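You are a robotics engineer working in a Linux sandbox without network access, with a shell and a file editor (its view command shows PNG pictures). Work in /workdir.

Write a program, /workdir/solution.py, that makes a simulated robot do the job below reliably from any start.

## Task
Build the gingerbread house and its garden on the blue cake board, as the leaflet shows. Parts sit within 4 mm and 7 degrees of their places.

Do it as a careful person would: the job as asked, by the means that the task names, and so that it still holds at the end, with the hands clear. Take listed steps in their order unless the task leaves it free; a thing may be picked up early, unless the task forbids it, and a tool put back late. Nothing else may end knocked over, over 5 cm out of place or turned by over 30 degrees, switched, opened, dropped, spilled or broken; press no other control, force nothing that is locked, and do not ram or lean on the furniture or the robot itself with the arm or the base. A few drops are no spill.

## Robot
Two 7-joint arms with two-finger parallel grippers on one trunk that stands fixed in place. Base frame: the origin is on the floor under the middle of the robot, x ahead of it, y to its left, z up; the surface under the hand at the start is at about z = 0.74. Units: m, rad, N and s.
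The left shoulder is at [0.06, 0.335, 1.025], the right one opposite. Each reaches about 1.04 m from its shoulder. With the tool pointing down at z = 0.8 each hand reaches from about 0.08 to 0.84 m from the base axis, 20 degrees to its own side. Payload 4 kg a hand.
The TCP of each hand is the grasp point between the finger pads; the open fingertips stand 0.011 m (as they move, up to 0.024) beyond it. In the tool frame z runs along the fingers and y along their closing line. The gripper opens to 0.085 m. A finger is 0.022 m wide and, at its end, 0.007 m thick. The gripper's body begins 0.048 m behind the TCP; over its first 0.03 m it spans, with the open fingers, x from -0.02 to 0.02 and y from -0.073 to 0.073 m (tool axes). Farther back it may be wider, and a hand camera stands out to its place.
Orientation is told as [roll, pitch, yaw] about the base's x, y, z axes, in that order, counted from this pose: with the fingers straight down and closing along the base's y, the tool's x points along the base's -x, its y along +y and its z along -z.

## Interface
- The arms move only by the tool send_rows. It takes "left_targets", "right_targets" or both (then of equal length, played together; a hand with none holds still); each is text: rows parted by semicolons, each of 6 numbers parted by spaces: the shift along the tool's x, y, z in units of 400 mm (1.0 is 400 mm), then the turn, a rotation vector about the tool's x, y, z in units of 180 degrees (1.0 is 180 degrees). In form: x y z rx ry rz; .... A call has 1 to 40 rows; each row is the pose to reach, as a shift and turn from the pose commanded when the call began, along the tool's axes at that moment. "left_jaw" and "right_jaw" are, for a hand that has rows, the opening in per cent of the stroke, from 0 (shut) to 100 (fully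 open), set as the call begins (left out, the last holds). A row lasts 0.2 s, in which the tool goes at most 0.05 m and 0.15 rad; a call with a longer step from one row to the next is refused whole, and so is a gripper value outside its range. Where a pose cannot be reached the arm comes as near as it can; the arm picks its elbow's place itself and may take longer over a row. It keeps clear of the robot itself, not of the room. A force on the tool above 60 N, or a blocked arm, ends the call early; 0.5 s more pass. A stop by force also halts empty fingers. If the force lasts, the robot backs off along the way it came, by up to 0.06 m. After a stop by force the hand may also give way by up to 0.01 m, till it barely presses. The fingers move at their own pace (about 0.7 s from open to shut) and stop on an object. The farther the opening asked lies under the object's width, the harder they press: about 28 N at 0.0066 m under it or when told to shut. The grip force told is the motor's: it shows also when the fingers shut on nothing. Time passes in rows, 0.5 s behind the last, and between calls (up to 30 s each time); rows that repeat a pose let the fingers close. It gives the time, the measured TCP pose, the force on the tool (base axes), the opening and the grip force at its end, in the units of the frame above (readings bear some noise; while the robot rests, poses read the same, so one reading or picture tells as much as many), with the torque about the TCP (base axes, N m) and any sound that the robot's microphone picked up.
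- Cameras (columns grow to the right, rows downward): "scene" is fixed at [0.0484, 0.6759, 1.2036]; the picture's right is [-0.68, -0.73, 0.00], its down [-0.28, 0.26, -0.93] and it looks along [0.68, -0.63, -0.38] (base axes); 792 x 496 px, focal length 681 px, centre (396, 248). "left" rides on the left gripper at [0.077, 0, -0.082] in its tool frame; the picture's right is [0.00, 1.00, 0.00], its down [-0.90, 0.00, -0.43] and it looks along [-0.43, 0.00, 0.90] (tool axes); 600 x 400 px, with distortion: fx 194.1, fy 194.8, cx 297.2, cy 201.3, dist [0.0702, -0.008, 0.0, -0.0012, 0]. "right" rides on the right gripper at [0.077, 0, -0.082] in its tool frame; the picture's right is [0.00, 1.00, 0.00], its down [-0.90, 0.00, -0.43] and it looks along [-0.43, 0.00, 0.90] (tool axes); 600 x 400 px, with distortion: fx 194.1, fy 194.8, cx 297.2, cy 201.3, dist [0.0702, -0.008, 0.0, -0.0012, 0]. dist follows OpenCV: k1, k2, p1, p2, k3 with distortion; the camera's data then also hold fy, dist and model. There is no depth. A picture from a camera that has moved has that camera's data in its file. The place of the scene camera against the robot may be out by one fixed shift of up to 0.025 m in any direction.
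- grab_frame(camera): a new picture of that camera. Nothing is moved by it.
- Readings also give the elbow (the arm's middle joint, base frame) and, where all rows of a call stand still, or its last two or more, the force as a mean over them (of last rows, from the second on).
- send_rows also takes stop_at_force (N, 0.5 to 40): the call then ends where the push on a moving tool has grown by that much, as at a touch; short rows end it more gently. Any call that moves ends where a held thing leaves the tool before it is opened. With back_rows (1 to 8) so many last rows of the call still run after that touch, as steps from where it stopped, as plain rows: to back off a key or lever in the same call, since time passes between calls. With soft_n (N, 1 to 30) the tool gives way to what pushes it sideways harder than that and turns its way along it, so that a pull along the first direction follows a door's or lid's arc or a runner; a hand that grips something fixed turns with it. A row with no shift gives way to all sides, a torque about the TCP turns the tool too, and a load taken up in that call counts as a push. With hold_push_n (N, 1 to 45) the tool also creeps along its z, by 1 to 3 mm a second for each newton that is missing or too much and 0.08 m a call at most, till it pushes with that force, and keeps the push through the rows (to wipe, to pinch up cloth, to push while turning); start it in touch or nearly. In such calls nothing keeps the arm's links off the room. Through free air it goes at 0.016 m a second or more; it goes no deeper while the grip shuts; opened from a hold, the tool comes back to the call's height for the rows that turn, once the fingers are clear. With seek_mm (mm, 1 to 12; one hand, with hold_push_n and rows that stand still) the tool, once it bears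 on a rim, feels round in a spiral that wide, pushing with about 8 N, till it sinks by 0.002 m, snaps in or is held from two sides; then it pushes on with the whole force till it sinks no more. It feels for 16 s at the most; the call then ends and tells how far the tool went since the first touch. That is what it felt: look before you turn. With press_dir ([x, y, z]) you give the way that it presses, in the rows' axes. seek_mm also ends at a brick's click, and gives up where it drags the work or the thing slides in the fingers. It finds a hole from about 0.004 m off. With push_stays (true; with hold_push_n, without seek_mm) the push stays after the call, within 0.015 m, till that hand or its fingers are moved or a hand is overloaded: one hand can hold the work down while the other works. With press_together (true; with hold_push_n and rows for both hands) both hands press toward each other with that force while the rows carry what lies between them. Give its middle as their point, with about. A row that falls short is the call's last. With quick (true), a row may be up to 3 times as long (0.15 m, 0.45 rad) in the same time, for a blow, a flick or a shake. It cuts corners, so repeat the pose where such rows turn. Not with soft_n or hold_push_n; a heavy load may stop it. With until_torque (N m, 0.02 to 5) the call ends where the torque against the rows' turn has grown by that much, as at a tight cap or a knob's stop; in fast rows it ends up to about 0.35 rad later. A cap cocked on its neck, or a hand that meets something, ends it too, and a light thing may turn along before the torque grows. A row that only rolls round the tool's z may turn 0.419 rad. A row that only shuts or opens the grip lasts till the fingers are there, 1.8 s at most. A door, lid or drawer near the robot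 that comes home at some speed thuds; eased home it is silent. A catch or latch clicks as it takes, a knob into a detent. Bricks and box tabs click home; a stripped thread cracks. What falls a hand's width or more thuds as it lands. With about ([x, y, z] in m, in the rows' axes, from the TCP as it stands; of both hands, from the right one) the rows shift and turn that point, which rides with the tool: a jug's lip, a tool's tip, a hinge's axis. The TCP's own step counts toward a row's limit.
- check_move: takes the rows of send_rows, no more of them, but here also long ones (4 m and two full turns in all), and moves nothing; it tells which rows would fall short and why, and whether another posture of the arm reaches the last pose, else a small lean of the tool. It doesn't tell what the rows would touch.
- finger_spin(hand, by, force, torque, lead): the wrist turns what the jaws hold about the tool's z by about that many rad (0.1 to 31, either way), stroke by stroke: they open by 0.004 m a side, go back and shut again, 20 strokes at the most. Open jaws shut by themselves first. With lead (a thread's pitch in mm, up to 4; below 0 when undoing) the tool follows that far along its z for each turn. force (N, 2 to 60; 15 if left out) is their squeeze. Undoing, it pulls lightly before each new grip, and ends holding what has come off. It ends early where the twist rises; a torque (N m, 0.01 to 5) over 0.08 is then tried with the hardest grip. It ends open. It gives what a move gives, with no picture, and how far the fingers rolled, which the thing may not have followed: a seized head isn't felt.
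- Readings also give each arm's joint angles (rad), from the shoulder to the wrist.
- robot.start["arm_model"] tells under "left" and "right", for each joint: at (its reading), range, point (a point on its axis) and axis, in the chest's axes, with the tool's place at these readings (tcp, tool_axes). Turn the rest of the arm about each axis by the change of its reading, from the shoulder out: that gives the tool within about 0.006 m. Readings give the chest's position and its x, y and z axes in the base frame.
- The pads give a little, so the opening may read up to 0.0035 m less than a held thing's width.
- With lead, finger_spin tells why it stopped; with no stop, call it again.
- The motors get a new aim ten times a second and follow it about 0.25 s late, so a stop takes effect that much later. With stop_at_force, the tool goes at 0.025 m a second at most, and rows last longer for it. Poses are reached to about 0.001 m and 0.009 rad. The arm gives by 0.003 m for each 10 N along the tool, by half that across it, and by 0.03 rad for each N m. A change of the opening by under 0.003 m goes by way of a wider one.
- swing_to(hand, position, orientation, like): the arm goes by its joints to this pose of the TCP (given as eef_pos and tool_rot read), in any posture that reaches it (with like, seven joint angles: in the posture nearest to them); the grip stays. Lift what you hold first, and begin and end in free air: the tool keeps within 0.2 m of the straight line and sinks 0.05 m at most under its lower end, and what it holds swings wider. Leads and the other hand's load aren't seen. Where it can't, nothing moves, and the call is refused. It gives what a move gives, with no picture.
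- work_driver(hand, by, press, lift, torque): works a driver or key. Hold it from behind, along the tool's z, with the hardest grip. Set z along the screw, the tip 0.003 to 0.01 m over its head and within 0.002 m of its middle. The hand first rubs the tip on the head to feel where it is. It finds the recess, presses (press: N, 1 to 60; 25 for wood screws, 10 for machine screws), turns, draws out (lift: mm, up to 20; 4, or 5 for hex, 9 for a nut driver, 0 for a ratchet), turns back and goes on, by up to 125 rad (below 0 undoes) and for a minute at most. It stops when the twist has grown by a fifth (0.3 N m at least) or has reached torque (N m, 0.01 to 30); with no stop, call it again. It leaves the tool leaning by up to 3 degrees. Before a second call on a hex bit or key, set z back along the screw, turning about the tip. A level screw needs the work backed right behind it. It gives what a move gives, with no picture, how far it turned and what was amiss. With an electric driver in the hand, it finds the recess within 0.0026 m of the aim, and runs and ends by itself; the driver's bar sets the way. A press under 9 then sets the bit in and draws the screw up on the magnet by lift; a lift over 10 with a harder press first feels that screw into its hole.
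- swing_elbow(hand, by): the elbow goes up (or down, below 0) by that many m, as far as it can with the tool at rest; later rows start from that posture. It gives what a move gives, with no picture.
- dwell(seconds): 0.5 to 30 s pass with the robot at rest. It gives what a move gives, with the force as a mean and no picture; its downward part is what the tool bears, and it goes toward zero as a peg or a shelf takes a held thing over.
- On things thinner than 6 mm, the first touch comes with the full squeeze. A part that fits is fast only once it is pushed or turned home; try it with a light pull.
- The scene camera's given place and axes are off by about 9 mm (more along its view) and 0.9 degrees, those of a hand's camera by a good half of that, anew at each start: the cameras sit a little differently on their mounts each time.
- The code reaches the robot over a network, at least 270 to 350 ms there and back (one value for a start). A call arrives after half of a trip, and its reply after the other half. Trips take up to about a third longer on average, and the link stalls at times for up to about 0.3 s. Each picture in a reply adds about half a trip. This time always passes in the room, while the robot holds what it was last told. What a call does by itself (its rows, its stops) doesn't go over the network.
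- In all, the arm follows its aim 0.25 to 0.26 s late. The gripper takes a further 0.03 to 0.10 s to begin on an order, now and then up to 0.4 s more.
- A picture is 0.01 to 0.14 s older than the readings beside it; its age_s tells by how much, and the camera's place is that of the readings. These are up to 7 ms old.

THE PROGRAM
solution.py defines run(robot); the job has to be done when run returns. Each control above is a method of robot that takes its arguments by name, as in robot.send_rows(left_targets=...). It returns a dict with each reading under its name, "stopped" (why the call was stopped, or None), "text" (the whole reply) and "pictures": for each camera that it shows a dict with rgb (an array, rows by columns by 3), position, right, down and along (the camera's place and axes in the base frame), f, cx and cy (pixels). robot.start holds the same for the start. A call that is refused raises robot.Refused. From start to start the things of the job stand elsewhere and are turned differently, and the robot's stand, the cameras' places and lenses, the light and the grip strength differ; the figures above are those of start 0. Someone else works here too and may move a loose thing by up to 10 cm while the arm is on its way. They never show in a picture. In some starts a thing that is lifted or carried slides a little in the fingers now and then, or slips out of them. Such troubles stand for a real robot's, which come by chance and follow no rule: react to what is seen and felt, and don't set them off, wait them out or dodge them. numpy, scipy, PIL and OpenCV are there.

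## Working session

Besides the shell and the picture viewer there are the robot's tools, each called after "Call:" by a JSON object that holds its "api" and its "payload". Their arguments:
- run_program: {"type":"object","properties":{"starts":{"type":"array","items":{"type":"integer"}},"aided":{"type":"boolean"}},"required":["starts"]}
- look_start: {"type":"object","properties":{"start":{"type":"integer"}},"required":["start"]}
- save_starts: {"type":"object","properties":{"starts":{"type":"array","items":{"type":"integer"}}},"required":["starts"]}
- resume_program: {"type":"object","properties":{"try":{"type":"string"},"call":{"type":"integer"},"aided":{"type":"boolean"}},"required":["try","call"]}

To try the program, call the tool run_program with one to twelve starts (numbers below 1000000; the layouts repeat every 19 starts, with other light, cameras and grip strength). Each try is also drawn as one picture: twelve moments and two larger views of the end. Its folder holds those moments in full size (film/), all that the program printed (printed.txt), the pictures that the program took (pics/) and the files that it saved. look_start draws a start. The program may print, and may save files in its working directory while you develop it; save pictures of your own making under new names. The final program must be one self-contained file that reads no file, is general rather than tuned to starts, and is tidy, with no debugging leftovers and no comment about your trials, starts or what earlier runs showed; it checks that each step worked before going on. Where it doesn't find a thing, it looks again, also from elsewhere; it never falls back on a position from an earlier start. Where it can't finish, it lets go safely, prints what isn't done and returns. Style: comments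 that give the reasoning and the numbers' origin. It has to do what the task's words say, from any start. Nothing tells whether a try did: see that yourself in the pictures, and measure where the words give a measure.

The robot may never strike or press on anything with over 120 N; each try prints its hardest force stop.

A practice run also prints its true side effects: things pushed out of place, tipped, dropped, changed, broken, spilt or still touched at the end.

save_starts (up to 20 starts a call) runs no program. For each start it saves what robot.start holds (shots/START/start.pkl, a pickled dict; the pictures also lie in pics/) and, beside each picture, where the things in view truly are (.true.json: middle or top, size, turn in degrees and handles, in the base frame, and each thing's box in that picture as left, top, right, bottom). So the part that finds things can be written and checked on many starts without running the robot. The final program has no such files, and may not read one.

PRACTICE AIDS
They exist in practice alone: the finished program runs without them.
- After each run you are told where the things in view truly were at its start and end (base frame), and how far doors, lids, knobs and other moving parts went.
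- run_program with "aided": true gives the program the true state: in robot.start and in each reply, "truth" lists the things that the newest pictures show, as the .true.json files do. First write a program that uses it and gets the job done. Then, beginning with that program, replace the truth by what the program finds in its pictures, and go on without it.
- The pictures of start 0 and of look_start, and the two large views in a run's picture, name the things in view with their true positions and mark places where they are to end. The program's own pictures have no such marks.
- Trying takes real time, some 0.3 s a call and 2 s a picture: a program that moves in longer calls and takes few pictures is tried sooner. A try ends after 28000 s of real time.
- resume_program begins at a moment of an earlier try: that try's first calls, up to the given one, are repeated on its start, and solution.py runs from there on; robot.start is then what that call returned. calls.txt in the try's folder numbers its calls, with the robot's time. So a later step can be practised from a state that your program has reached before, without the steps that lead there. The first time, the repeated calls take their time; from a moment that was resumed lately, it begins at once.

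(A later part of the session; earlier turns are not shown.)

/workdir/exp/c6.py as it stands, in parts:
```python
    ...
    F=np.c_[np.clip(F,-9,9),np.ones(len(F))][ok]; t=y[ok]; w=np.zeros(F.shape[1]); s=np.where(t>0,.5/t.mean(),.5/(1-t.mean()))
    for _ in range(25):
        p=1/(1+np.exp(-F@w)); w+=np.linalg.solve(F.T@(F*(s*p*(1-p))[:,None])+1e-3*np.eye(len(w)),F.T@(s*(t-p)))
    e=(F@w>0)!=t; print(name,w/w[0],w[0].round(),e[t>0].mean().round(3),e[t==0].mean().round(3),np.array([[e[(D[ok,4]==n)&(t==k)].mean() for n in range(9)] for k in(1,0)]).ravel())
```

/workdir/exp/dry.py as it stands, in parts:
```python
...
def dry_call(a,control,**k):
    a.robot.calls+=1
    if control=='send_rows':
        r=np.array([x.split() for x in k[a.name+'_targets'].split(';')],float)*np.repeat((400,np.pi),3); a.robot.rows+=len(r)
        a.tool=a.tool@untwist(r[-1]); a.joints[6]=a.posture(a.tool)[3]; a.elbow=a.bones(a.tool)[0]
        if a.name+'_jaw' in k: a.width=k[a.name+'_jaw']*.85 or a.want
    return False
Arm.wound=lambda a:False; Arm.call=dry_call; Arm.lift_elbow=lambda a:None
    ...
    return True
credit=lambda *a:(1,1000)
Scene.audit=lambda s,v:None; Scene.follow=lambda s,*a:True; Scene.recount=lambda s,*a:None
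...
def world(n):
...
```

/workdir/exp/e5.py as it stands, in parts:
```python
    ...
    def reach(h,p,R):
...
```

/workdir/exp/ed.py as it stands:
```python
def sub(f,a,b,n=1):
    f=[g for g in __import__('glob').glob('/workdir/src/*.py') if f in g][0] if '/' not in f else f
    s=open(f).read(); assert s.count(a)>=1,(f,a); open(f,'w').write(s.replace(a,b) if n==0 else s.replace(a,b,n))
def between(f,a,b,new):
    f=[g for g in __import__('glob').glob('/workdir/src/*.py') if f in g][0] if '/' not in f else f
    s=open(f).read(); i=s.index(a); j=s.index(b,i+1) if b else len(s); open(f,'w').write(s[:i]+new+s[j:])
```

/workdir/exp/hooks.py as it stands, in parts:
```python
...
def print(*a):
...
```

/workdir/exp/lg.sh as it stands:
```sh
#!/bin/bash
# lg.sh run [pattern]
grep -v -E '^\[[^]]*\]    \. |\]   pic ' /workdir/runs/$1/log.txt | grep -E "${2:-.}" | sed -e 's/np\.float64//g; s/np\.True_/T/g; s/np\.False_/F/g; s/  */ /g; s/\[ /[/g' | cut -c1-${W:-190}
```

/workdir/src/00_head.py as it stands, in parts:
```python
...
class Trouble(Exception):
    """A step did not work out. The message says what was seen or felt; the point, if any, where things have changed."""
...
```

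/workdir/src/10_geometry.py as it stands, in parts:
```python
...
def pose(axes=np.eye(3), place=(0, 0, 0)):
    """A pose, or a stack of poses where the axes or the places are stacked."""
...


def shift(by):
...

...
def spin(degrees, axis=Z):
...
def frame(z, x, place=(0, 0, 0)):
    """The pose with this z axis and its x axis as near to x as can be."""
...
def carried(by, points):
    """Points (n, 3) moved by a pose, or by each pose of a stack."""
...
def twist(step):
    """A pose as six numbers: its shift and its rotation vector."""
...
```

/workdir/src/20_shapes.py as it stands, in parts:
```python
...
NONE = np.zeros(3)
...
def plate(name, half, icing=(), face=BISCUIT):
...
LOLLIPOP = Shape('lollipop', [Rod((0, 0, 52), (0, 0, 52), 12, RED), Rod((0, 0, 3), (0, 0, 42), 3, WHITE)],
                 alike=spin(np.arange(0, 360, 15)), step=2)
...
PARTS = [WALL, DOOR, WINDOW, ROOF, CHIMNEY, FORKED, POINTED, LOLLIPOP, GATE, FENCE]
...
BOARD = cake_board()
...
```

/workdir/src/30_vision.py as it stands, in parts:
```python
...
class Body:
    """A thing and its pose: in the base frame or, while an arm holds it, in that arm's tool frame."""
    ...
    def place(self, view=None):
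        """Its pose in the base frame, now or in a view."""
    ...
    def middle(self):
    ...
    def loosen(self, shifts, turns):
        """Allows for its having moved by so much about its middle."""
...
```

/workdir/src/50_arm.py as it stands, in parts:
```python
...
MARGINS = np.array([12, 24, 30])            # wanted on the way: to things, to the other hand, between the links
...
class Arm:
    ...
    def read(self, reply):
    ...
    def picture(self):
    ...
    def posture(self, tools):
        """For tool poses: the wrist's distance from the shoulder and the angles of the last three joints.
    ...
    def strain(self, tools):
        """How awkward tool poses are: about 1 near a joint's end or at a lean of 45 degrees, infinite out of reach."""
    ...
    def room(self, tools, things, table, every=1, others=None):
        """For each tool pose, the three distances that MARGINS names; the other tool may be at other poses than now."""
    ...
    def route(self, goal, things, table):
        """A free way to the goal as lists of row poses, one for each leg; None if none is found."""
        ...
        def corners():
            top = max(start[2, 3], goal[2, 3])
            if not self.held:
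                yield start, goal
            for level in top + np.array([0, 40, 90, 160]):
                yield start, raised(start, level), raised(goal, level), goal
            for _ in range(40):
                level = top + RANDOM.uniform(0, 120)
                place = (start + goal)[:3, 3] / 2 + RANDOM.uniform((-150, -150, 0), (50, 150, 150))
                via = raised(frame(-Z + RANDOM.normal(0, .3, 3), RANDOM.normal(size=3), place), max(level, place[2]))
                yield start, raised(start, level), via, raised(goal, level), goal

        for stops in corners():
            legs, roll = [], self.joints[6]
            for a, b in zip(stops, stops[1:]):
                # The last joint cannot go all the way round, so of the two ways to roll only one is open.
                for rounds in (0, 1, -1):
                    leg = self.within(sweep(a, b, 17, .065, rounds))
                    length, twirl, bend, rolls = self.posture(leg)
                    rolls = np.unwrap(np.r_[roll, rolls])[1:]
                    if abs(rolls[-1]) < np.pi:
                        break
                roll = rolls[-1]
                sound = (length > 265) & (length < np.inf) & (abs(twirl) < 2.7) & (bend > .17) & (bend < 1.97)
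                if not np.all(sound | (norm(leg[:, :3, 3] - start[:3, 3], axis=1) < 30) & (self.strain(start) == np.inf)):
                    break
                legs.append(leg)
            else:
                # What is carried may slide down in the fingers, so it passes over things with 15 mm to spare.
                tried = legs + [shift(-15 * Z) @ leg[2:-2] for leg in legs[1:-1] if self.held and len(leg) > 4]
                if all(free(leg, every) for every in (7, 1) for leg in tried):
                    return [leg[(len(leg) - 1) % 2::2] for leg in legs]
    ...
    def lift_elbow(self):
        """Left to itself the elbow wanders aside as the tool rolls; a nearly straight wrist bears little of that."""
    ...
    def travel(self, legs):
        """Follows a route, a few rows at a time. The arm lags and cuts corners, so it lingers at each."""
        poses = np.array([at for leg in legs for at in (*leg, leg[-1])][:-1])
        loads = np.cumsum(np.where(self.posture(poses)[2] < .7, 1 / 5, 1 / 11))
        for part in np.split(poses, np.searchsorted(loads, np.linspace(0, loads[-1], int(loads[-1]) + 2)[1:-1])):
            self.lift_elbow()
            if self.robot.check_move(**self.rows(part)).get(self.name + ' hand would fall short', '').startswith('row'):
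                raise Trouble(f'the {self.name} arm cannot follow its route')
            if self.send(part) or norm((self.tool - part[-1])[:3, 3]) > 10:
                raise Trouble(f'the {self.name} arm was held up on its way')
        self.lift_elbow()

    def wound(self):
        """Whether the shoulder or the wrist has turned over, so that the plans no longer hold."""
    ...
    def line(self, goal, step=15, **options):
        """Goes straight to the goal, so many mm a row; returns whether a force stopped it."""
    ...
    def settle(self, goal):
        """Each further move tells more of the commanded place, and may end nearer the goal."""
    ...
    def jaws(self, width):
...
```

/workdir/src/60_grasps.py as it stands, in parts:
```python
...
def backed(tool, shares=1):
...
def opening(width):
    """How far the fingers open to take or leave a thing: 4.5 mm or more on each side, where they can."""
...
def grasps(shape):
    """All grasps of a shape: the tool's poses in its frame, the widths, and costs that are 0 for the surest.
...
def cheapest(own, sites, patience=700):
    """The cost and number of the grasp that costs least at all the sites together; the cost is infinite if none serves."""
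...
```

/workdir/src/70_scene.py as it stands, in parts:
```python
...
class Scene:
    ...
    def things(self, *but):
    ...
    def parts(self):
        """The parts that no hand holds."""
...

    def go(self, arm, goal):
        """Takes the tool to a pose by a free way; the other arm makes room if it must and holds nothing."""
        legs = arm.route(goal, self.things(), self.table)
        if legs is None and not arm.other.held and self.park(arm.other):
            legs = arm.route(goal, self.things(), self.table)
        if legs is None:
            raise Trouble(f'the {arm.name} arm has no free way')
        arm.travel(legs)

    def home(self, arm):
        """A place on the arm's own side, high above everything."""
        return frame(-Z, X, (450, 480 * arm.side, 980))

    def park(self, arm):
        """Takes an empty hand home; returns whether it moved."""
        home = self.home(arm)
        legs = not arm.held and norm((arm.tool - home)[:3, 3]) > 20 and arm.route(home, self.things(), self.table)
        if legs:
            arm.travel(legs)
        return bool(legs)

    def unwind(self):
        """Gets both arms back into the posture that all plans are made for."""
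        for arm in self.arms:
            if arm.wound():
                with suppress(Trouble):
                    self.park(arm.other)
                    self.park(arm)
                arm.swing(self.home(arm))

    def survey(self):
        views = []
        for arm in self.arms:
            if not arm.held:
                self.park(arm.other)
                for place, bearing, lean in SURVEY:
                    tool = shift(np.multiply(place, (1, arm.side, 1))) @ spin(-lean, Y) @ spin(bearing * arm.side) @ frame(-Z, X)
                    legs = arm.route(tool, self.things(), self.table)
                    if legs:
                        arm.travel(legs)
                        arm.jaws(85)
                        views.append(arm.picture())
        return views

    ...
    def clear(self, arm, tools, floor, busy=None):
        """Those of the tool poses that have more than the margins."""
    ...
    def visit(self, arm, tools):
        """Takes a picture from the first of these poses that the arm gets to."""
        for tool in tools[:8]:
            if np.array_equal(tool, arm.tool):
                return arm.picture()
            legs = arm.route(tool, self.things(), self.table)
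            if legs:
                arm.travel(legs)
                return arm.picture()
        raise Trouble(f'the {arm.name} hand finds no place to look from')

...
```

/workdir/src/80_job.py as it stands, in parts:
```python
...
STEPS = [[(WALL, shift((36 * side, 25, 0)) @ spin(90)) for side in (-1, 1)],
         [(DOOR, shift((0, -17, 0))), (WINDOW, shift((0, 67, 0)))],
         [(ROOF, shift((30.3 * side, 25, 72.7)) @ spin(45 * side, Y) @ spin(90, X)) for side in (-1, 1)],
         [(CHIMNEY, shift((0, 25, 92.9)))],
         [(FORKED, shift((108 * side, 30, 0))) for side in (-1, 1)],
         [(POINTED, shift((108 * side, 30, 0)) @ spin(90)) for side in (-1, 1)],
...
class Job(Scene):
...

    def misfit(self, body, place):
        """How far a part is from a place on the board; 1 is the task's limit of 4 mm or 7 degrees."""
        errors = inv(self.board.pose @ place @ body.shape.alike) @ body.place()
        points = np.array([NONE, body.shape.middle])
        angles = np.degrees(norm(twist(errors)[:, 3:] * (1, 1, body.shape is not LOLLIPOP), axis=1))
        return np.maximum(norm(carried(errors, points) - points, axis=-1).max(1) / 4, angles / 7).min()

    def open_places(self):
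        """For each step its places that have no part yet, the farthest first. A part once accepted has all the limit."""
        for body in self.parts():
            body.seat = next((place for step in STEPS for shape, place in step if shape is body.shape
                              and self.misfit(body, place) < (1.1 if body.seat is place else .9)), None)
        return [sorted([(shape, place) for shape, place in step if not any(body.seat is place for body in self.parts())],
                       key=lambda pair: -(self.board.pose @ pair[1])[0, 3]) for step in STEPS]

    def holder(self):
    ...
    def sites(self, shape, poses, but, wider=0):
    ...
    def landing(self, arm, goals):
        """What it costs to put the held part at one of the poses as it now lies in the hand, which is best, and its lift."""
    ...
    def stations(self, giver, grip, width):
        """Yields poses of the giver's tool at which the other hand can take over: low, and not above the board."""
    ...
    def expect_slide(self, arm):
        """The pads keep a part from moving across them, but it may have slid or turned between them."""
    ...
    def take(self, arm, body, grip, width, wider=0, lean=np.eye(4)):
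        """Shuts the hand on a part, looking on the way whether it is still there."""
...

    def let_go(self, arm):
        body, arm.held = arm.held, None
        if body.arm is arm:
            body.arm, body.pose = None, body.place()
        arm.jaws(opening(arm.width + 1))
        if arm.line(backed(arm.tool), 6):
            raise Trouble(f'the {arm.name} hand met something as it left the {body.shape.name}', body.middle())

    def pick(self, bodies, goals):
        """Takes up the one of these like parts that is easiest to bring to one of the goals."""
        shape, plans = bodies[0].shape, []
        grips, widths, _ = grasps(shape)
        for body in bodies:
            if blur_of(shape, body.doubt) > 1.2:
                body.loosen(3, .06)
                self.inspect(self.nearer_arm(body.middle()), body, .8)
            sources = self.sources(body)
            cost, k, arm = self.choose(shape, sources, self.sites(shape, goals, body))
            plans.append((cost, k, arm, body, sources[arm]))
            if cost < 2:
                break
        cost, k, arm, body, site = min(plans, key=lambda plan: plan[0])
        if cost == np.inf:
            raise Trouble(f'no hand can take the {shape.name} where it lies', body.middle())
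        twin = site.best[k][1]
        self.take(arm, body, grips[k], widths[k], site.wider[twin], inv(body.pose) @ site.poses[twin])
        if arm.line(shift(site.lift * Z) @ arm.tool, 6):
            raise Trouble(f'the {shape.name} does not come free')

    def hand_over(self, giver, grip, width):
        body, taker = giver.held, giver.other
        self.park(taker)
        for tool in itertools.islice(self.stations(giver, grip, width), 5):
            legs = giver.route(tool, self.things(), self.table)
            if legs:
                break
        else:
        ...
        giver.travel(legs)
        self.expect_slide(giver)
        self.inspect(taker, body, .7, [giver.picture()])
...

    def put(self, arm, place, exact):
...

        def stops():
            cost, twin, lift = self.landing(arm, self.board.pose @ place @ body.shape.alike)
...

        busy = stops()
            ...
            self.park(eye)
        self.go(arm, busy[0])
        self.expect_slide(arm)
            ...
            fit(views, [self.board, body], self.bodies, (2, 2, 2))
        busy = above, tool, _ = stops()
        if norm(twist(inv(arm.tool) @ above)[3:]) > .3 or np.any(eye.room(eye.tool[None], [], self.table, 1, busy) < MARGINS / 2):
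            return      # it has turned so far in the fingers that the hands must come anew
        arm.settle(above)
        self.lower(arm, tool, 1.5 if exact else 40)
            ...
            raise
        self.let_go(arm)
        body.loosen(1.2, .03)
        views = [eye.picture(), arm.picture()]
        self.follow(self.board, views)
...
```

View /workdir/tmp/o.png

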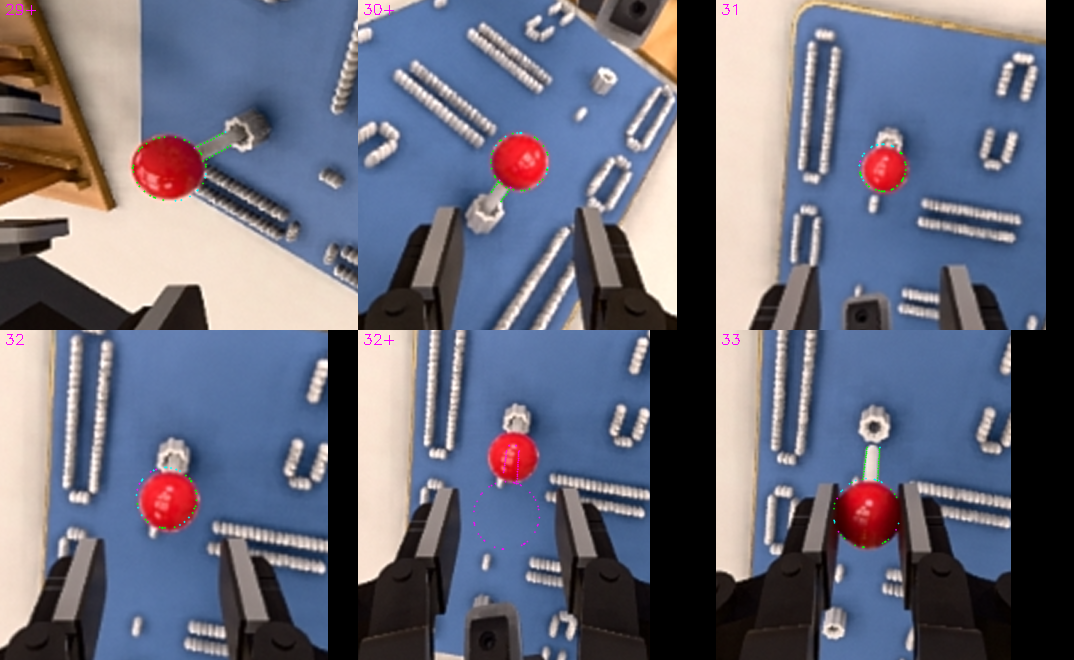

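```bash
cd /workdir && cp -r src tmp/src_before_ctx6 && cat > /tmp/e1.py <<'EOF'
exec(open('exp/ed.py').read())
# --- misfit
between('80_job','    def misfit(self','    def open_places','''    def misfit(self, body, place):
        """How far a part is from a place on the board; 1 is the task's limit of 4 mm or 7 degrees.

        A lollipop either stands upright in its ring or leans on it by a little over 7 degrees. Its
        ball, which is then 6 mm aside, tells which far better than its thin stick does.
        """
        errors = inv(self.board.pose @ place @ body.shape.alike) @ body.place()
        points = np.array([NONE, body.shape.middle])
        if body.shape is LOLLIPOP:
            foot, ball = norm(carried(errors[0], LOLLIPOP.keys) - LOLLIPOP.keys, axis=1)
            return max(foot / 10, ball / 3.5)
        angles = np.degrees(norm(twist(errors)[:, 3:], axis=1))
        return np.maximum(norm(carried(errors, points) - points, axis=-1).max(1) / 4, angles / 7).min()

''')
# --- make room
sub('70_scene','    def unwind(self):','''    def make_room(self, arm, busy):
        """Sends the other hand away if it is near the arm at these poses."""
        if not len(self.clear(arm.other, arm.other.tool[None], self.table, busy)):
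            self.park(arm.other)

    def unwind(self):''')
sub('80_job','''        twin = site.best[k][1]
        self.take(''','''        twin = site.best[k][1]
        self.make_room(arm, np.array([site.tools[twin, k], shift(site.lift * Z) @ site.tools[twin, k]]))
        self.take(''')
between('80_job','        def stops():','        self.go(arm, busy[0])','''        def stops(goals):
            cost, twin, lift = self.landing(arm, goals)
            if cost == np.inf:
                raise Trouble(f'the {body.shape.name} cannot be set down as it lies in the hand')
            tool = goals[twin] @ inv(body.pose)
            return np.array([shift(lift * Z) @ tool, tool, backed(tool)])

        busy = stops(self.board.pose @ place @ body.shape.alike)
        self.make_room(arm, busy)
''')
between('80_job','        busy = above, tool, _ = stops()','        arm.settle(above)','''        goals = self.board.pose @ place @ body.shape.alike
        turns = norm(twist(inv(goals) @ body.place())[:, 3:], axis=1)
        if turns.min() > .3:
            raise Trouble(f'the {body.shape.name} has turned so far in the fingers that the hand must come anew')
        busy = above, tool, _ = stops(goals[turns < turns.min() + .15])
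        if np.any(eye.room(eye.tool[None], [], self.table, 1, busy) < MARGINS / 2):
            self.park(eye)
''')
# --- lollipop release
sub('80_job','''        self.let_go(arm)
        body.loosen(1.2, .03)
''','''        if exact and body.shape is LOLLIPOP:
            # A push of 3 mm at the ball tips it. So the stick is first freed of the board, and the
            # fingers open just enough to let it drop between them.
            arm.line(shift(1.5 * Z) @ arm.aim)
            self.let_go(arm, 3.3)
        else:
            self.let_go(arm)
        body.loosen(1.2, .03)
''')
between('80_job','    def let_go(self, arm):','    def pick(','''    def let_go(self, arm, at_first=0):
        """Opens the hand, at first by only so many mm, and draws it back."""
        body, arm.held, width = arm.held, None, arm.width
        if body.arm is arm:
            body.arm, body.pose = None, body.place()
        arm.jaws(width + at_first)
        arm.jaws(opening(width + 1))
        if arm.line(backed(arm.tool), 6):
            raise Trouble(f'the {arm.name} hand met something as it left the {body.shape.name}', body.middle())

''')
EOF
python /tmp/e1.py; free -m; nproc; for r in 011_start0 011_start3 011_start5; do W=150 bash exp/lg.sh $r 'PRINT|SITS|RELEASE lolli|PUT .* lolli|TAKE .* lolli' | grep -i 'lolli\|PRINT'; echo; done
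```

```text
               total        used        free      shared  buff/cache   available
Mem:            3987         361        3522          13         344        3625
Swap:              0           0           0
2
[373 r1063 c157 s610] PRINT Trouble: the roof panel is not where the hand was to take it.
[455 r1279 c174 s748] PRINT Trouble: the roof panel did not go home.
[737 r2030 c238 s1206] PRINT Trouble: the pointed tree half did not go home.
[772 r2164 c272 s1278] TAKE left lollipop w23.9 at [-19. -4. 60.] z [0.91 0.17 -0.38] y [0.2 -1. 0.1] lean 23 wider ((0.0),) [528. -307. 752.]
[794 r2206 c274 s1321] PUT left lollipop [80. -35. 0.]
[834 r2292 c279 s1381] PRINT Trouble: the lollipop did not go home.
[835 r2294 c279 s1382] PUT left lollipop [80. -35. 0.]
[859 r2344 c283 s1413] RELEASE lollipop 0.33 [1.3 -0.3 0.1 0.1 -0. -0.2]
[863 r2356 c284 s1419] put SITS lollipop 0.17 [0.1 -0.7 0.2 -0.3 0.3 -0.2] (5.5s)
[863 r2364 c292 s1419] TAKE right lollipop w24.0 at [-19. 0. 62.] z [0.89 -0. -0.46] y [0.4 -0.3 0.8] lean 24 wider ((0.0),) [492. -394. 749.]
[886 r2405 c293 s1464] PRINT Trouble: the hand met something on its way to the lollipop.
[909 r2457 c304 s1496] TAKE right lollipop w23.9 at [-21. -0. 58.] z [0.97 0.02 -0.26] y [0. -1. 0.1] lean 16 wider ((0.0),) [492. -394. 749.]
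[926 r2487 c306 s1531] PUT right lollipop [-80. -35. 0.]
[958 r2550 c312 s1581] RELEASE lollipop 0.44 [1.2 -0.3 1.2 -1.1 -1.4 -0.6]
[962 r2561 c314 s1587] put SITS lollipop 0.31 [0.8 0.2 0.9 -0.2 -0.3 -0.6] (8.0s)

[781 r2125 c273 s1213] TAKE right lollipop w23.9 at [-11. -15. 62.] z [0.52 0.7 -0.49] y [0.6 0.1 0.8] lean 29 wider ((0.0),) [518. -352. 758.]
[798 r2172 c275 s1265] PUT right lollipop [-80. -35. 0.]
[829 r2244 c278 s1310] RELEASE lollipop 0.23 [-0.1 0.8 0.3 1.3 0.6 -0.7]
[849 r2283 c281 s1341] put SITS lollipop 0.04 [-0.1 -0. -0. -0.2 0.1 -0.2] (6.1s)
[849 r2292 c289 s1341] TAKE left lollipop w24.0 at [-11. -17. 58.] z [0.54 0.8 -0.26] y [-0.5 0.6 0.7] lean 24 wider ((0.0),) [371. -320. 752.]
[875 r2336 c291 s1388] PUT left lollipop [80. -35. 0.]
[904 r2408 c296 s1433] RELEASE lollipop 0.10 [0.2 0.1 0.1 0.7 0.1 -0.2]
[919 r2448 c299 s1457] PRINT Trouble: the lollipop does not sit.
[934 r2479 c310 s1477] TAKE left lollipop w23.9 at [-1. 0. 63.] z [0.07 0. -1. ] y [0.6 0.8 0. ] lean 6 wider ((0.0),) [443. 65. 785.]
[949 r2507 c312 s1509] PUT left lollipop [80. -35. 0.]
[971 r2549 c319 s1539] RELEASE lollipop 0.30 [-0.2 -0.7 0.9 -0.2 0.2 0.2]
[975 r2558 c320 s1544] put SITS lollipop 0.58 [-1.1 -2. -0.3 -1.3 0.3 0.2] (8.2s)

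[753 r2129 c260 s1195] TAKE left lollipop w23.9 at [-3. -18. 62.] z [0.13 0.87 -0.48] y [-1. 0. -0.2] lean 21 wider ((0.0),) [423. -45. 750.]
[779 r2180 c262 s1252] PUT left lollipop [-80. -35. 0.]
[809 r2247 c266 s1296] RELEASE lollipop 0.51 [-0.7 1.7 -0.9 0.3 0.1 0.5]
[813 r2259 c268 s1302] put SITS lollipop 0.38 [-0.5 0.8 -0.8 -0.3 -0.7 0.6] (5.7s)
[813 r2265 c274 s1302] TAKE right lollipop w23.9 at [2. -18. 63.] z [-0.12 0.86 -0.5 ] y [1. 0.1 0. ] lean 22 wider ((0.0),) [566. -448. 749.]
[833 r2300 c275 s1337] PUT right lollipop [80. -35. 0.]
[862 r2364 c279 s1378] RELEASE lollipop 0.50 [-0.8 1.7 -0.7 0. 0.2 1.2]
[879 r2397 c282 s1405] PRINT Trouble: the lollipop does not sit.
[902 r2446 c289 s1437] TAKE right lollipop w23.9 at [-0. -0. 69.] z [0. 0. -1.] y [1. 0.1 0. ] lean 8 wider ((0.0),) [601. -14. 785.]
[918 r2470 c291 s1466] PUT right lollipop [80. -35. 0.]
[930 r2496 c295 s1483] PUT right lollipop [80. -35. 0.]
[960 r2553 c300 s1530] RELEASE lollipop 0.27 [-0.7 0.6 -0.6 0.4 0.7 -1.9]
[971 r2578 c303 s1548] PRINT Trouble: the lollipop does not sit.
[992 r2619 c311 s1577] TAKE right lollipop w23.8 at [-5. 0. 62.] z [0.47 0. -0.88] y [0.8 0.5 0.4] lean 21 wider ((0.0),) [603. -14. 786.]
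[1010 r2655 c313 s1611] PUT right lollipop [80. -35. 0.]
[1039 r2740 c326 s1658] RELEASE lollipop 0.20 [-0.6 0.3 0.4 -0.5 0.2 -0.5]
[1053 r2778 c331 s1682] put SITS lollipop 0.45 [1.1 -0.8 0.4 0.4 0.6 -0.5] (18.0s)
```

```bash
cd /workdir && cat > /tmp/e2.py <<'EOF'
exec(open('exp/ed.py').read())
sub('50_arm','''        for stops in corners():
            legs, roll''','''        # A nearly straight wrist may turn over, so a way with more bend in it is looked for first.
        for least, stops in ((least, stops) for least in (min(.4, *self.posture(ends)[2] - .05), .17) for stops in corners()):
            legs, roll''')
sub('50_arm','(bend > .17) & (bend < 1.97)','(bend > least) & (bend < 1.97)')
sub('50_arm','for _ in range(40):\n                level','for _ in range(25):\n                level')
sub('50_arm','''        """Follows a route, a few rows at a time. The arm lags and cuts corners, so it lingers at each."""''',
'''        """Follows a route, a few rows at a time; returns False where it finds that it cannot go on.

        The arm lags and cuts corners, so it lingers at each.
        """''')
sub('50_arm','''                raise Trouble(f'the {self.name} arm cannot follow its route')''','''                return False''')
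sub('50_arm','''was held up on its way')
        self.lift_elbow()
''','''was held up on its way')
        self.lift_elbow()
        return True
''')
between('70_scene','    def go(self','    def home(','''    def reach(self, arm, goal):
        """Takes the tool to a pose by a free way; returns False if there is none."""
        for _ in range(3):
            legs = arm.route(goal, self.things(), self.table)
            if legs is None or arm.travel(legs):
                return legs is not None
            self.unwind()
        return False

    def go(self, arm, goal):
        """Takes the tool to a pose; the other arm makes room if it must and holds nothing."""
        if not (self.reach(arm, goal) or self.park(arm.other) and self.reach(arm, goal)):
            raise Trouble(f'the {arm.name} arm has no free way')

''')
between('70_scene','        home = self.home(arm)\n        legs = not arm.held','    def make_room','''        home = self.home(arm)
        legs = not arm.held and norm((arm.tool - home)[:3, 3]) > 20 and arm.route(home, self.things(), self.table)
        return bool(legs) and arm.travel(legs)

''')
sub('70_scene','''                    legs = arm.route(tool, self.things(), self.table)
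                    if legs:
                        arm.travel(legs)
                        arm.jaws(85)''','''                    if self.reach(arm, tool):
                        arm.jaws(85)''')
sub('70_scene','''            if np.array_equal(tool, arm.tool):
                return arm.picture()
            legs = arm.route(tool, self.things(), self.table)
            if legs:
                arm.travel(legs)
                return arm.picture()
''','''            if np.array_equal(tool, arm.tool) or self.reach(arm, tool):
                return arm.picture()
''')
between('80_job','        for tool in itertools.islice(self.stations','        self.expect_slide(giver)','''        if not any(self.reach(giver, tool) for tool in itertools.islice(self.stations(giver, grip, width), 5)):
            raise Trouble(f'there is no room to hand the {body.shape.name} over')
''')
EOF
python /tmp/e2.py; grep -n "travel" src/*.py; export OMP_NUM_THREADS=1 OPENBLAS_NUM_THREADS=1; sed -i 's/^credit=lambda/fit=lambda *a,**k:[(99,1)]\ncredit=lambda/' exp/dry.py; (V=1 timeout 500 python exp/dry.py 2 > tmp/d2.txt 2>&1 &  V=1 timeout 500 python exp/dry.py 17 > tmp/d17.txt 2>&1; wait); cut -c1-170 tmp/d2.txt | head -70; cut -c1-170 tmp/d17.txt | tail -40
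```

```text
src/50_arm.py:223:    def travel(self, legs):
src/70_scene.py:39:            if legs is None or arm.travel(legs):
src/70_scene.py:57:        return bool(legs) and arm.travel(legs)
== layout 2 missing []
      choose 0.9 left 0.5s
   take left wall w7 at [ 7. -0. 52.] z [-0.26  0.   -0.97] y [0. 1. 0.] lean 15 wider 0 
   put wall lean 15 blur 0.34 cost 0.8 t8
      choose 0.3 left 0.5s
   take left wall w7 at [-10.   0.  59.] z [ 0. -0. -1.] y [0. 1. 0.] lean 0 wider 0 
   put wall lean 0 blur 0.31 cost 0.0 t10
      choose 1.3 left 0.0s
   take left window gable w7 at [-3.  0. 87.] z [ 0.26 -0.   -0.97] y [-0. -1.  0.] lean 15 wider 0 
   put window gable lean 15 blur 0.68 cost 0.1 t14
      choose 0.6 left 0.5s
   take left door gable w7 at [-3.  0. 87.] z [ 0.26 -0.   -0.97] y [-0. -1.  0.] lean 15 wider 0 
   put door gable lean 15 blur 0.59 cost 0.1 t19
      choose 5.3 right 1.7s
      choose 5.9 left 2.0s
   take right roof panel w16 at [14. 28. -8.] z [-0.75 -0.5   0.43] y [-0.5  0.  -0.9] lean 60 wider 0 
   put roof panel lean 28 blur 0.23 cost 0.5 t29
      choose 2.5 right 0.1s
   take right roof panel w16 at [ 5. 32.  0.] z [-0.26 -0.97 -0.  ] y [-0. -0.  1.] lean 15 wider 0 
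   put roof panel lean 30 blur 0.23 cost 0.4 t30
      choose 4.3 right 0.8s
   take right chimney w24 at [-0. 24. 50.] z [ 0.   -0.97 -0.26] y [1. 0. 0.] lean 15 wider 0 
   put chimney lean 75 blur 0.89 cost 2.7 t33
      choose 30.5 left 4.6s
      choose 30.6 left 3.9s
   take left forked tree half w7 at [-12.   0.  54.] z [ 0. -0. -1.] y [-0. -1.  0.] lean 0 wider 0 
      choose 30.6 right 1.1s
   take right forked tree half w7 at [29. -0. 16.] z [-0.87  0.   -0.5 ] y [-0. -1. -0.] lean 36 wider () HANDOVER [ 533. -248.  811.]
      choose 30.5 left 1.5s
   take left forked tree half w7 at [-19.   0.  52.] z [ 0.5  -0.   -0.87] y [0. 1. 0.] lean 47 wider () HANDOVER [549. 446. 825.]
      choose 30.6 right 1.0s
   take right forked tree half w7 at [23. -0. 16.] z [-0.87  0.   -0.5 ] y [-0. -1. -0.] lean 43 wider () HANDOVER [494. 117. 805.]
      choose 30.6 left 1.4s
   take left forked tree half w7 at [-19.   0.  52.] z [ 0.5  -0.   -0.87] y [0. 1. 0.] lean 49 wider () HANDOVER [597. -74. 830.]
      choose 30.6 right 1.0s
   take right forked tree half w7 at [23. -0. 16.] z [-0.87  0.   -0.5 ] y [-0. -1. -0.] lean 46 wider () HANDOVER [502. 233. 804.]
      choose 30.6 left 1.5s
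   take left forked tree half w7 at [-19.   0.  52.] z [ 0.5  -0.   -0.87] y [0. 1. 0.] lean 47 wider () HANDOVER [ 522. -359.  826.]
      choose 30.6 right 1.0s
   take right forked tree half w7 at [23. -0. 16.] z [-0.87  0.   -0.5 ] y [-0. -1. -0.] lean 39 wider () HANDOVER [ 647. -145.  808.]
      choose 30.6 left 1.4s
   take left forked tree half w7 at [-19.   0.  52.] z [ 0.5  -0.   -0.87] y [0. 1. 0.] lean 47 wider () HANDOVER [548. -35. 827.]
      choose 30.6 right 1.0s
   take right forked tree half w7 at [23. -0. 16.] z [-0.87  0.   -0.5 ] y [-0. -1. -0.] lean 44 wider () HANDOVER [555. 180. 801.]
      choose 30.6 left 1.5s
   take left forked tree half w7 at [-19.   0.  52.] z [ 0.5  -0.   -0.87] y [0. 1. 0.] lean 46 wider () HANDOVER [ 523. -359.  824.]
      choose 30.6 right 1.0s
   take right forked tree half w7 at [23. -0. 16.] z [-0.87  0.   -0.5 ] y [-0. -1. -0.] lean 49 wider () HANDOVER [512. 365. 802.]
      choose 30.6 left 1.4s
   take left forked tree half w7 at [-19.   0.  52.] z [ 0.5  -0.   -0.87] y [0. 1. 0.] lean 48 wider () HANDOVER [ 506. -154.  832.]
      choose 30.6 right 1.0s
   take right forked tree half w7 at [23. -0. 16.] z [-0.87  0.   -0.5 ] y [-0. -1. -0.] lean 48 wider () HANDOVER [584. 362. 803.]
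      choose 30.6 left 1.3s
   take left forked tree half w7 at [-19.   0.  52.] z [ 0.5  -0.   -0.87] y [0. 1. 0.] lean 45 wider () HANDOVER [ 499. -146.  833.]
      choose 30.6 right 1.0s
   take right forked tree half w7 at [23. -0. 16.] z [-0.87  0.   -0.5 ] y [-0. -1. -0.] lean 42 wider () HANDOVER [ 537. -301.  814.]
      choose 30.6 left 1.5s
   take left forked tree half w7 at [-19.   0.  52.] z [ 0.5  -0.   -0.87] y [0. 1. 0.] lean 51 wider () HANDOVER [ 569. -190.  828.]
      choose 30.6 right 1.0s
   take right forked tree half w7 at [23. -0. 16.] z [-0.87  0.   -0.5 ] y [-0. -1. -0.] lean 46 wider () HANDOVER [ 500. -218.  804.]
      choose 30.6 left 1.4s
   take left forked tree half w7 at [-19.   0.  52.] z [ 0.5  -0.   -0.87] y [0. 1. 0.] lean 45 wider () HANDOVER [572. 266. 832.]
      choose 30.6 right 1.0s
   take right forked tree half w7 at [23. -0. 16.] z [-0.87  0.   -0.5 ] y [-0. -1. -0.] lean 45 wider () HANDOVER [552. -59. 803.]
      choose 30.6 left 1.4s
   take left forked tree half w7 at [-19.   0.  52.] z [ 0.5  -0.   -0.87] y [0. 1. 0.] lean 46 wider () HANDOVER [ 541. -203.  837.]
      choose 30.6 right 1.0s
   take right forked tree half w7 at [23. -0. 16.] z [-0.87  0.   -0.5 ] y [-0. -1. -0.] lean 40 wider () HANDOVER [ 555. -120.  806.]
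      choose 30.6 left 1.3s
   take left forked tree half w7 at [-19.   0.  52.] z [ 0.5  -0.   -0.87] y [0. 1. 0.] lean 49 wider () HANDOVER [529. 330. 827.]
   put wall lean 15 blur 0.51 cost 0.1 t10
      choose 1.5 left 0.9s
   take left door gable w7 at [13. -0. 79.] z [-0.5   0.   -0.87] y [0. 1. 0.] lean 30 wider 0 
   put door gable lean 30 blur 0.54 cost 0.8 t15
      choose 1.3 left 0.1s
   take left window gable w7 at [ 3. -0. 87.] z [-0.26  0.   -0.97] y [-0. -1. -0.] lean 15 wider 0 
   put window gable lean 15 blur 0.83 cost 0.1 t19
      choose 5.0 right 0.4s
      choose 5.3 right 0.2s
   take right roof panel w16 at [14. 28.  8.] z [-0.75 -0.5  -0.43] y [ 0.5  0.  -0.9] lean 60 wider 0 
   put roof panel lean 28 blur 0.28 cost 0.4 t26
      choose 2.3 right 0.0s
   take right roof panel w16 at [ 5. 32.  0.] z [-0.26 -0.97 -0.  ] y [ 0.  0. -1.] lean 15 wider 0 
   put roof panel lean 30 blur 0.21 cost 0.5 t27
      choose 3.4 right 1.5s
   take right lollipop w24 at [ 1. 21. 53.] z [-0.05 -1.   -0.04] y [-0.8  0.1 -0.6] lean 9 wider 0 
   put lollipop lean 9 blur 8.48 cost inf t31
      choose 1.5 right 0.4s
   take right chimney w24 at [-0. -6. 54.] z [ 0.    0.5  -0.87] y [1. 0. 0.] lean 30 wider 0 
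   put chimney lean 30 blur 1.96 cost 0.4 t34
      choose 0.5 left 0.0s
   take left forked tree half w7 at [-12.   0.  54.] z [ 0. -0. -1.] y [0. 1. 0.] lean 0 wider 0 
   put forked tree half lean 0 blur 0.73 cost 0.0 t35
      choose 1.2 left 0.1s
   take left forked tree half w7 at [-9. -0. 60.] z [-0.26  0.   -0.97] y [0. 1. 0.] lean 15 wider 0 
   put forked tree half lean 15 blur 0.63 cost 0.4 t36
      choose 2.0 left 0.0s
   take left pointed tree half w7 at [ 3. -0. 96.] z [-0.26  0.   -0.97] y [0. 1. 0.] lean 15 wider 0 
   put pointed tree half lean 15 blur 0.69 cost 0.8 t38
      choose 3.7 left 0.3s
   take left pointed tree half w7 at [ 6. -0. 95.] z [-0.5   0.   -0.87] y [0. 1. 0.] lean 30 wider 0 
   put pointed tree half lean 30 blur 0.47 cost 2.2 t40
      choose 6.3 left 16.7s
      choose inf left 25.1s
   take left lollipop w24 at [-2. 18. 64.] z [ 0.07 -0.82 -0.57] y [ 0.8 -0.3  0.6] lean 24 wider 0 
   TROUBLE the left arm has no free way
   TROUBLE the left arm has no free way
   TROUBLE the left arm has no free way
   TROUBLE the left arm has no free way
== done 17 False calls 225 rows 1495 pics 94 cpu 87 MB 273
```

```bash
cd /workdir && export OMP_NUM_THREADS=1 OPENBLAS_NUM_THREADS=1; cat exp/lay.py; cat > /tmp/d1.py <<'EOF'
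import sys; sys.argv=['x']
__name__='m'
exec(open('exp/dry.py').read())
for n in range(19):
    J=world(n); B=J.board.pose
    far=max(((B@p)[:3,3] for st in STEPS for s,p in st),key=lambda p:p[0])
    print(n,B[:2,3].round(),'yaw %.0f'%np.degrees(np.arctan2(B[1,0],B[0,0])),'far',far.round(),'leaf',J.bodies[1].pose[0,3].round(),[ (t['name'][:4],t['centre'][:2]) for t in things(n) if 'leaf' in t['name']])
J=world(2)
for st in STEPS[:4]:
    for s,p in st:
        b=[b for b in J.parts() if b.shape is s and b.seat is None][0]; b.pose=J.board.pose@p; b.seat=p
s,p=J.open_places()[4][0]
print((J.board.pose@p)[:3,3])
S=J.sites(s,J.board.pose@p@s.alike,None)
for a,site in S.items():
    ks=np.flatnonzero(np.isfinite(site.least)); print(a.name,len(ks),len(site.least),site.lift)
    r=[(site.room(np.argmin(site.strain[:,k]),k),k) for k in ks[::max(1,len(ks)//300)]]
    for x,k in sorted(r)[::-1][:5]:
        T=site.tools[np.argmin(site.strain[:,k]),k]; print('  ',round(x,1),site.least[k].round(1),grasps(s)[2][k].round(1),T[:3,3].round(),T[:3,2],T[:3,1])
EOF
python /tmp/d1.py
```

```text
import json,glob,numpy as np,cv2
def things(s):
    T={}
    for f in sorted(glob.glob(f'/workdir/shots/{s}/pics/*.true.json')):
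        for t in json.load(open(f))['things']:
            T[(t['name'],tuple(t['centre']))]=t
    return list(T.values())
if __name__=='__main__':
    ims=[]
    for s in range(19):
        im=np.full((300,460,3),255,np.uint8)
        def P(x,y): return (int(240-y*370),int(400-x*370))
        for sh in (.335,-.335): cv2.circle(im,P(.06,sh),int(.73*370),(200,200,255),1)
        for t in things(s):
            c=t['centre'];a=np.radians(t['yaw']);u=np.array([np.cos(a),np.sin(a)]);v=np.array([-u[1],u[0]]);w,h=t['size'][0]/2,t['size'][1]/2
            col=(200,100,0) if 'board' in t['name'] else (0,0,255) if 'lolli' in t['name'] else (0,150,0) if 'tree' in t['name'] else (255,0,255) if 'chim' in t['name'] else (150,150,150) if 'rack' in t['name'] else (0,80,150)
            cv2.polylines(im,[np.array([P(*(c[:2]+u*w*i+v*h*j)) for i,j in((1,1),(1,-1),(-1,-1),(-1,1))])],1,col,1)
            if 'board' in t['name']: cv2.line(im,P(*(c[:2]-v*.08-u*.13)),P(*(c[:2]-v*.08+u*.13)),(0,0,0),2)
        cv2.putText(im,str(s),(5,20),0,.7,(0,0,0),2); cv2.rectangle(im,(0,0),(459,299),(0,0,0)); ims.append(im)
    ims.append(ims[0]*0)
    cv2.imwrite('/workdir/tmp/a.png',np.vstack([np.hstack(ims[i:i+4]) for i in range(0,20,4)]))
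0 [683.  52.] yaw -84 far [750.  59. 752.] leaf 900.0 []
1 [595. 117.] yaw 79 far [691. 190. 752.] leaf 900.0 []
2 [710.  74.] yaw -179 far [819.  46. 752.] leaf 900.0 []
3 [521.  20.] yaw 175 far [626. -19. 752.] leaf 900.0 []
4 [549. -11.] yaw -77 far [614.   4. 752.] leaf 900.0 []
5 [638.  67.] yaw -92 far [705.  65. 752.] leaf 900.0 []
6 [565. 101.] yaw -4 far [675. 123. 752.] leaf 900.0 []
7 [542.  42.] yaw -166 far [654.  39. 752.] leaf 900.0 []
8 [672.  27.] yaw -88 far [739.  29. 752.] leaf 900.0 []
9 [639.  54.] yaw -90 far [706.  54. 752.] leaf 900.0 []
10 [624. -34.] yaw -179 far [733. -62. 752.] leaf 900.0 []
11 [525.  20.] yaw -93 far [592.  16. 752.] leaf 900.0 []
12 [631. -24.] yaw 92 far [ 714. -111.  752.] leaf 900.0 []
13 [572.  89.] yaw -1 far [681. 117. 752.] leaf 900.0 []
14 [577.  31.] yaw -100 far [643.  19. 752.] leaf 900.0 []
15 [681. -40.] yaw -85 far [748. -34. 752.] leaf 900.0 []
16 [648. 161.] yaw -89 far [715. 162. 752.] leaf 900.0 []
17 [730. 102.] yaw 89 far [812. 191. 752.] leaf 900.0 []
18 [560.  52.] yaw -92 far [627.  50. 752.] leaf 900.0 []
[818.51  45.89 752.  ]
left 300 3016 35.0
   -1.0 1.2 0.3 [816.  46. 809.] [ 0.71  0.01 -0.71] [ 0.02 -1.    0.  ]
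   -1.0 0.4 0.6 [800.  46. 811.] [ 0.5   0.01 -0.87] [ 0.02 -1.    0.  ]
   -1.0 0.4 0.6 [800.  46. 811.] [ 0.5   0.01 -0.87] [ 0.02 -1.    0.  ]
   -1.0 1.2 0.3 [816.  46. 809.] [ 0.71  0.01 -0.71] [ 0.02 -1.    0.  ]
   -2.0 0.4 1.0 [825.  46. 817.] [ 0.5   0.01 -0.87] [ 0.02 -1.    0.  ]
right 384 3016 35.0
   -1.0 1.0 0.3 [816.  46. 809.] [ 0.71  0.01 -0.71] [ 0.02 -1.    0.  ]
   -1.0 0.7 0.6 [800.  46. 811.] [ 0.5   0.01 -0.87] [ 0.02 -1.    0.  ]
   -1.0 0.7 0.6 [800.  46. 811.] [ 0.5   0.01 -0.87] [ 0.02 -1.    0.  ]
   -1.0 1.0 0.3 [816.  46. 809.] [ 0.71  0.01 -0.71] [ 0.02 -1.    0.  ]
   -2.0 1.0 1.0 [822.  46. 815.] [ 0.71  0.01 -0.71] [ 0.02 -1.    0.  ]
```

```bash
cd /workdir && export OMP_NUM_THREADS=1 OPENBLAS_NUM_THREADS=1; cat > /tmp/e3.py <<'EOF'
exec(open('exp/ed.py').read())
between('60_grasps',"    tips = []\n","    tips = np.concatenate(tips)",'''    tips = []
    for k, (places, normals, offsets) in enumerate(lines):
        # The tool's y lies along the normal; its turns about that begin square to a plate. Far places
        # leave little choice of lean, so on the faces the turns from above are twice as fine.
        closing = frame(normals, np.where(abs(normals[:, 1:2]) > .99, Z, Y), places) @ spin(90, X)
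        turned = (closing[:, None] @ spin(np.arange(0, 360, 15 if k else 7.5), Y)).reshape(-1, 4, 4)
        turned = turned if k else turned[(np.arange(len(turned)) % 2 == 0) | (turned[:, 2, 2] < -.7)]
        tips += [turned @ shift(offset) for offset in offsets]
''')
EOF
python /tmp/e3.py; cat > exp/far.py <<'EOF'
import sys; args=sys.argv[1:]; sys.argv=['x']
__name__='m'
exec(open('exp/dry.py').read())
for s in PARTS: t=time.time(); print(s.name,len(grasps(s)[0]),'%.1fs'%(time.time()-t),end='; ')
print()
for a in args:
    x,y,yaw=map(float,a.split(','))
    J=world(2); J.bodies=J.bodies[:2]; J.board.pose=B=shift((x,y,752))@spin(yaw)
    J.bodies[1].pose=shift((carried(B,BOARD.keys)[:,0].max()+30,y,740)); out=[]
    for st in STEPS:
        for s,p in sorted(st,key=lambda q:-(B@q[1])[0,3]):
            S=J.sites(s,B@p@s.alike,None); c=min(cheapest(grasps(s)[2],[site])[0] for site in S.values())
            out.append('%s %.1f'%(s.name[:4],c)); J.bodies.append(Body(s,B@p))
    print(a,' '.join(out),flush=True)
EOF
(python exp/far.py 710,74,-179 730,102,89 735,0,0 735,0,180 735,0,90 735,0,-90 720,0,10 700,0,180 > tmp/f1.txt & python exp/far.py 740,100,0 740,100,180 740,100,-90 750,50,90 750,50,-90 720,-40,170 720,160,0 690,0,0 > tmp/f2.txt; wait); cat tmp/f1.txt; tail -n +2 tmp/f2.txt
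```

```text
wall 4660 4.0s; door gable 1868 4.0s; window gable 1748 4.7s; roof panel 4430 8.4s; chimney 5096 1.2s; forked tree half 3164 0.9s; pointed tree half 2256 1.2s; lollipop 4722 0.5s; gate 2864 0.4s; fence 3116 1.0s; 
710,74,-179 wall 0.8 wall 0.0 wind 0.6 door 0.4 roof 1.0 roof 2.0 chim 0.9 fork 2.1 fork 0.6 poin 3.8 poin 1.6 loll 0.8 loll 0.9 fenc 2.1 gate 0.8 fenc 1.4
730,102,89 wall 0.0 wall 0.1 door 1.1 wind 0.4 roof 1.0 roof 2.0 chim 0.7 fork 0.5 fork 0.7 poin 1.6 poin 2.1 loll 1.0 loll 1.6 fenc 3.5 gate 4.9 fenc inf
735,0,0 wall 1.7 wall 0.1 door 0.6 wind 0.6 roof 1.0 roof 2.0 chim 1.0 fork inf fork 0.6 poin 7.1 poin 1.6 loll 0.9 loll 0.8 fenc 4.8 gate 1.6 fenc 1.4
735,0,180 wall 1.7 wall 0.1 door 0.6 wind 0.6 roof 1.0 roof 2.0 chim 1.0 fork inf fork 0.6 poin 7.1 poin 1.6 loll 0.9 loll 0.9 fenc 4.8 gate 1.6 fenc 1.4
735,0,90 wall 0.1 wall 0.1 door 1.4 wind 0.6 roof 1.0 roof 2.0 chim 0.7 fork 0.6 fork 0.6 poin 1.7 poin 1.7 loll 1.7 loll 1.7 gate inf fenc 4.2 fenc 4.2
735,0,-90 wall 0.2 wall 0.2 wind inf door 0.8 roof 1.2 roof 2.2 chim 1.0 fork 1.2 fork 1.2 poin 2.2 poin 2.2 loll 0.9 loll 0.9 gate 1.0 fenc 1.4 fenc 1.4
720,0,10 wall 0.7 wall 0.1 door 0.5 wind 0.6 roof 1.0 roof 2.0 chim 0.9 fork 5.4 fork 0.5 poin 3.5 poin 1.6 loll 0.9 loll 0.9 fenc 4.8 gate 1.9 fenc 1.4
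700,0,180 wall 0.8 wall 0.0 door 0.5 wind 0.5 roof 1.0 roof 2.0 chim 0.9 fork 2.1 fork 0.6 poin 3.7 poin 1.6 loll 0.9 loll 0.9 fenc 2.2 gate 1.0 fenc 1.4
740,100,0 wall 1.4 wall 0.0 door 0.5 wind 0.5 roof 1.0 roof 2.0 chim 0.9 fork 2.1 fork 0.6 poin 7.1 poin 1.6 loll 1.1 loll 0.9 fenc 5.3 gate 2.3 fenc 1.4
740,100,180 wall 1.7 wall 0.1 door 0.5 wind 0.7 roof 1.0 roof 2.0 chim 0.9 fork inf fork 0.6 poin 7.3 poin 1.6 loll 0.9 loll 0.9 fenc 2.4 gate 1.2 fenc 1.4
740,100,-90 wall 0.1 wall 0.1 wind inf door 0.7 roof 1.2 roof 2.2 chim 0.8 fork 1.3 fork 1.6 poin 2.1 poin 2.5 loll 0.8 loll 0.8 gate 1.1 fenc 1.4 fenc 1.4
750,50,90 wall 0.1 wall 0.1 door 1.6 wind 0.6 roof 1.0 roof 2.0 chim 0.7 fork 0.7 fork 0.6 poin 2.1 poin 1.7 loll 1.7 loll 1.7 gate inf fenc inf fenc 4.1
750,50,-90 wall 0.2 wall 0.5 wind inf door 0.9 roof 1.2 roof 2.2 chim 1.0 fork 2.5 fork 1.8 poin 2.2 poin 2.4 loll 0.8 loll 0.9 gate 1.0 fenc 1.4 fenc 1.4
720,-40,170 wall 0.5 wall 0.0 door 0.6 wind 0.5 roof 1.0 roof 2.0 chim 0.9 fork 2.0 fork 0.5 poin 3.3 poin 1.6 loll 1.1 loll 0.9 fenc 5.0 gate 2.5 fenc 1.4
720,160,0 wall 0.5 wall 0.0 door 0.4 wind 0.5 roof 1.0 roof 2.0 chim 0.8 fork 1.5 fork 0.6 poin 3.7 poin 1.6 loll 0.9 loll 0.9 fenc 2.6 gate 1.4 fenc 1.4
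690,0,0 wall 0.6 wall 0.0 door 0.5 wind 0.5 roof 1.0 roof 2.0 chim 0.9 fork 1.9 fork 0.6 poin 3.5 poin 1.6 loll 0.9 loll 0.8 fenc 2.1 gate 0.8 fenc 1.4
```

```bash
cd /workdir
grep -n "7.5), Y" src/60_grasps.py; grep -n "def reach" src/70_scene.py; cat tmp/f1.txt | cut -c1-220 | head -4
```

```text
73:        turned = (closing[:, None] @ spin(np.arange(0, 360, 15 if k else 7.5), Y)).reshape(-1, 4, 4)
35:    def reach(self, arm, goal):
wall 4660 4.0s; door gable 1868 4.0s; window gable 1748 4.7s; roof panel 4430 8.4s; chimney 5096 1.2s; forked tree half 3164 0.9s; pointed tree half 2256 1.2s; lollipop 4722 0.5s; gate 2864 0.4s; fence 3116 1.0s; 
710,74,-179 wall 0.8 wall 0.0 wind 0.6 door 0.4 roof 1.0 roof 2.0 chim 0.9 fork 2.1 fork 0.6 poin 3.8 poin 1.6 loll 0.8 loll 0.9 fenc 2.1 gate 0.8 fenc 1.4
730,102,89 wall 0.0 wall 0.1 door 1.1 wind 0.4 roof 1.0 roof 2.0 chim 0.7 fork 0.5 fork 0.7 poin 1.6 poin 2.1 loll 1.0 loll 1.6 fenc 3.5 gate 4.9 fenc inf
735,0,0 wall 1.7 wall 0.1 door 0.6 wind 0.6 roof 1.0 roof 2.0 chim 1.0 fork inf fork 0.6 poin 7.1 poin 1.6 loll 0.9 loll 0.8 fenc 4.8 gate 1.6 fenc 1.4
```

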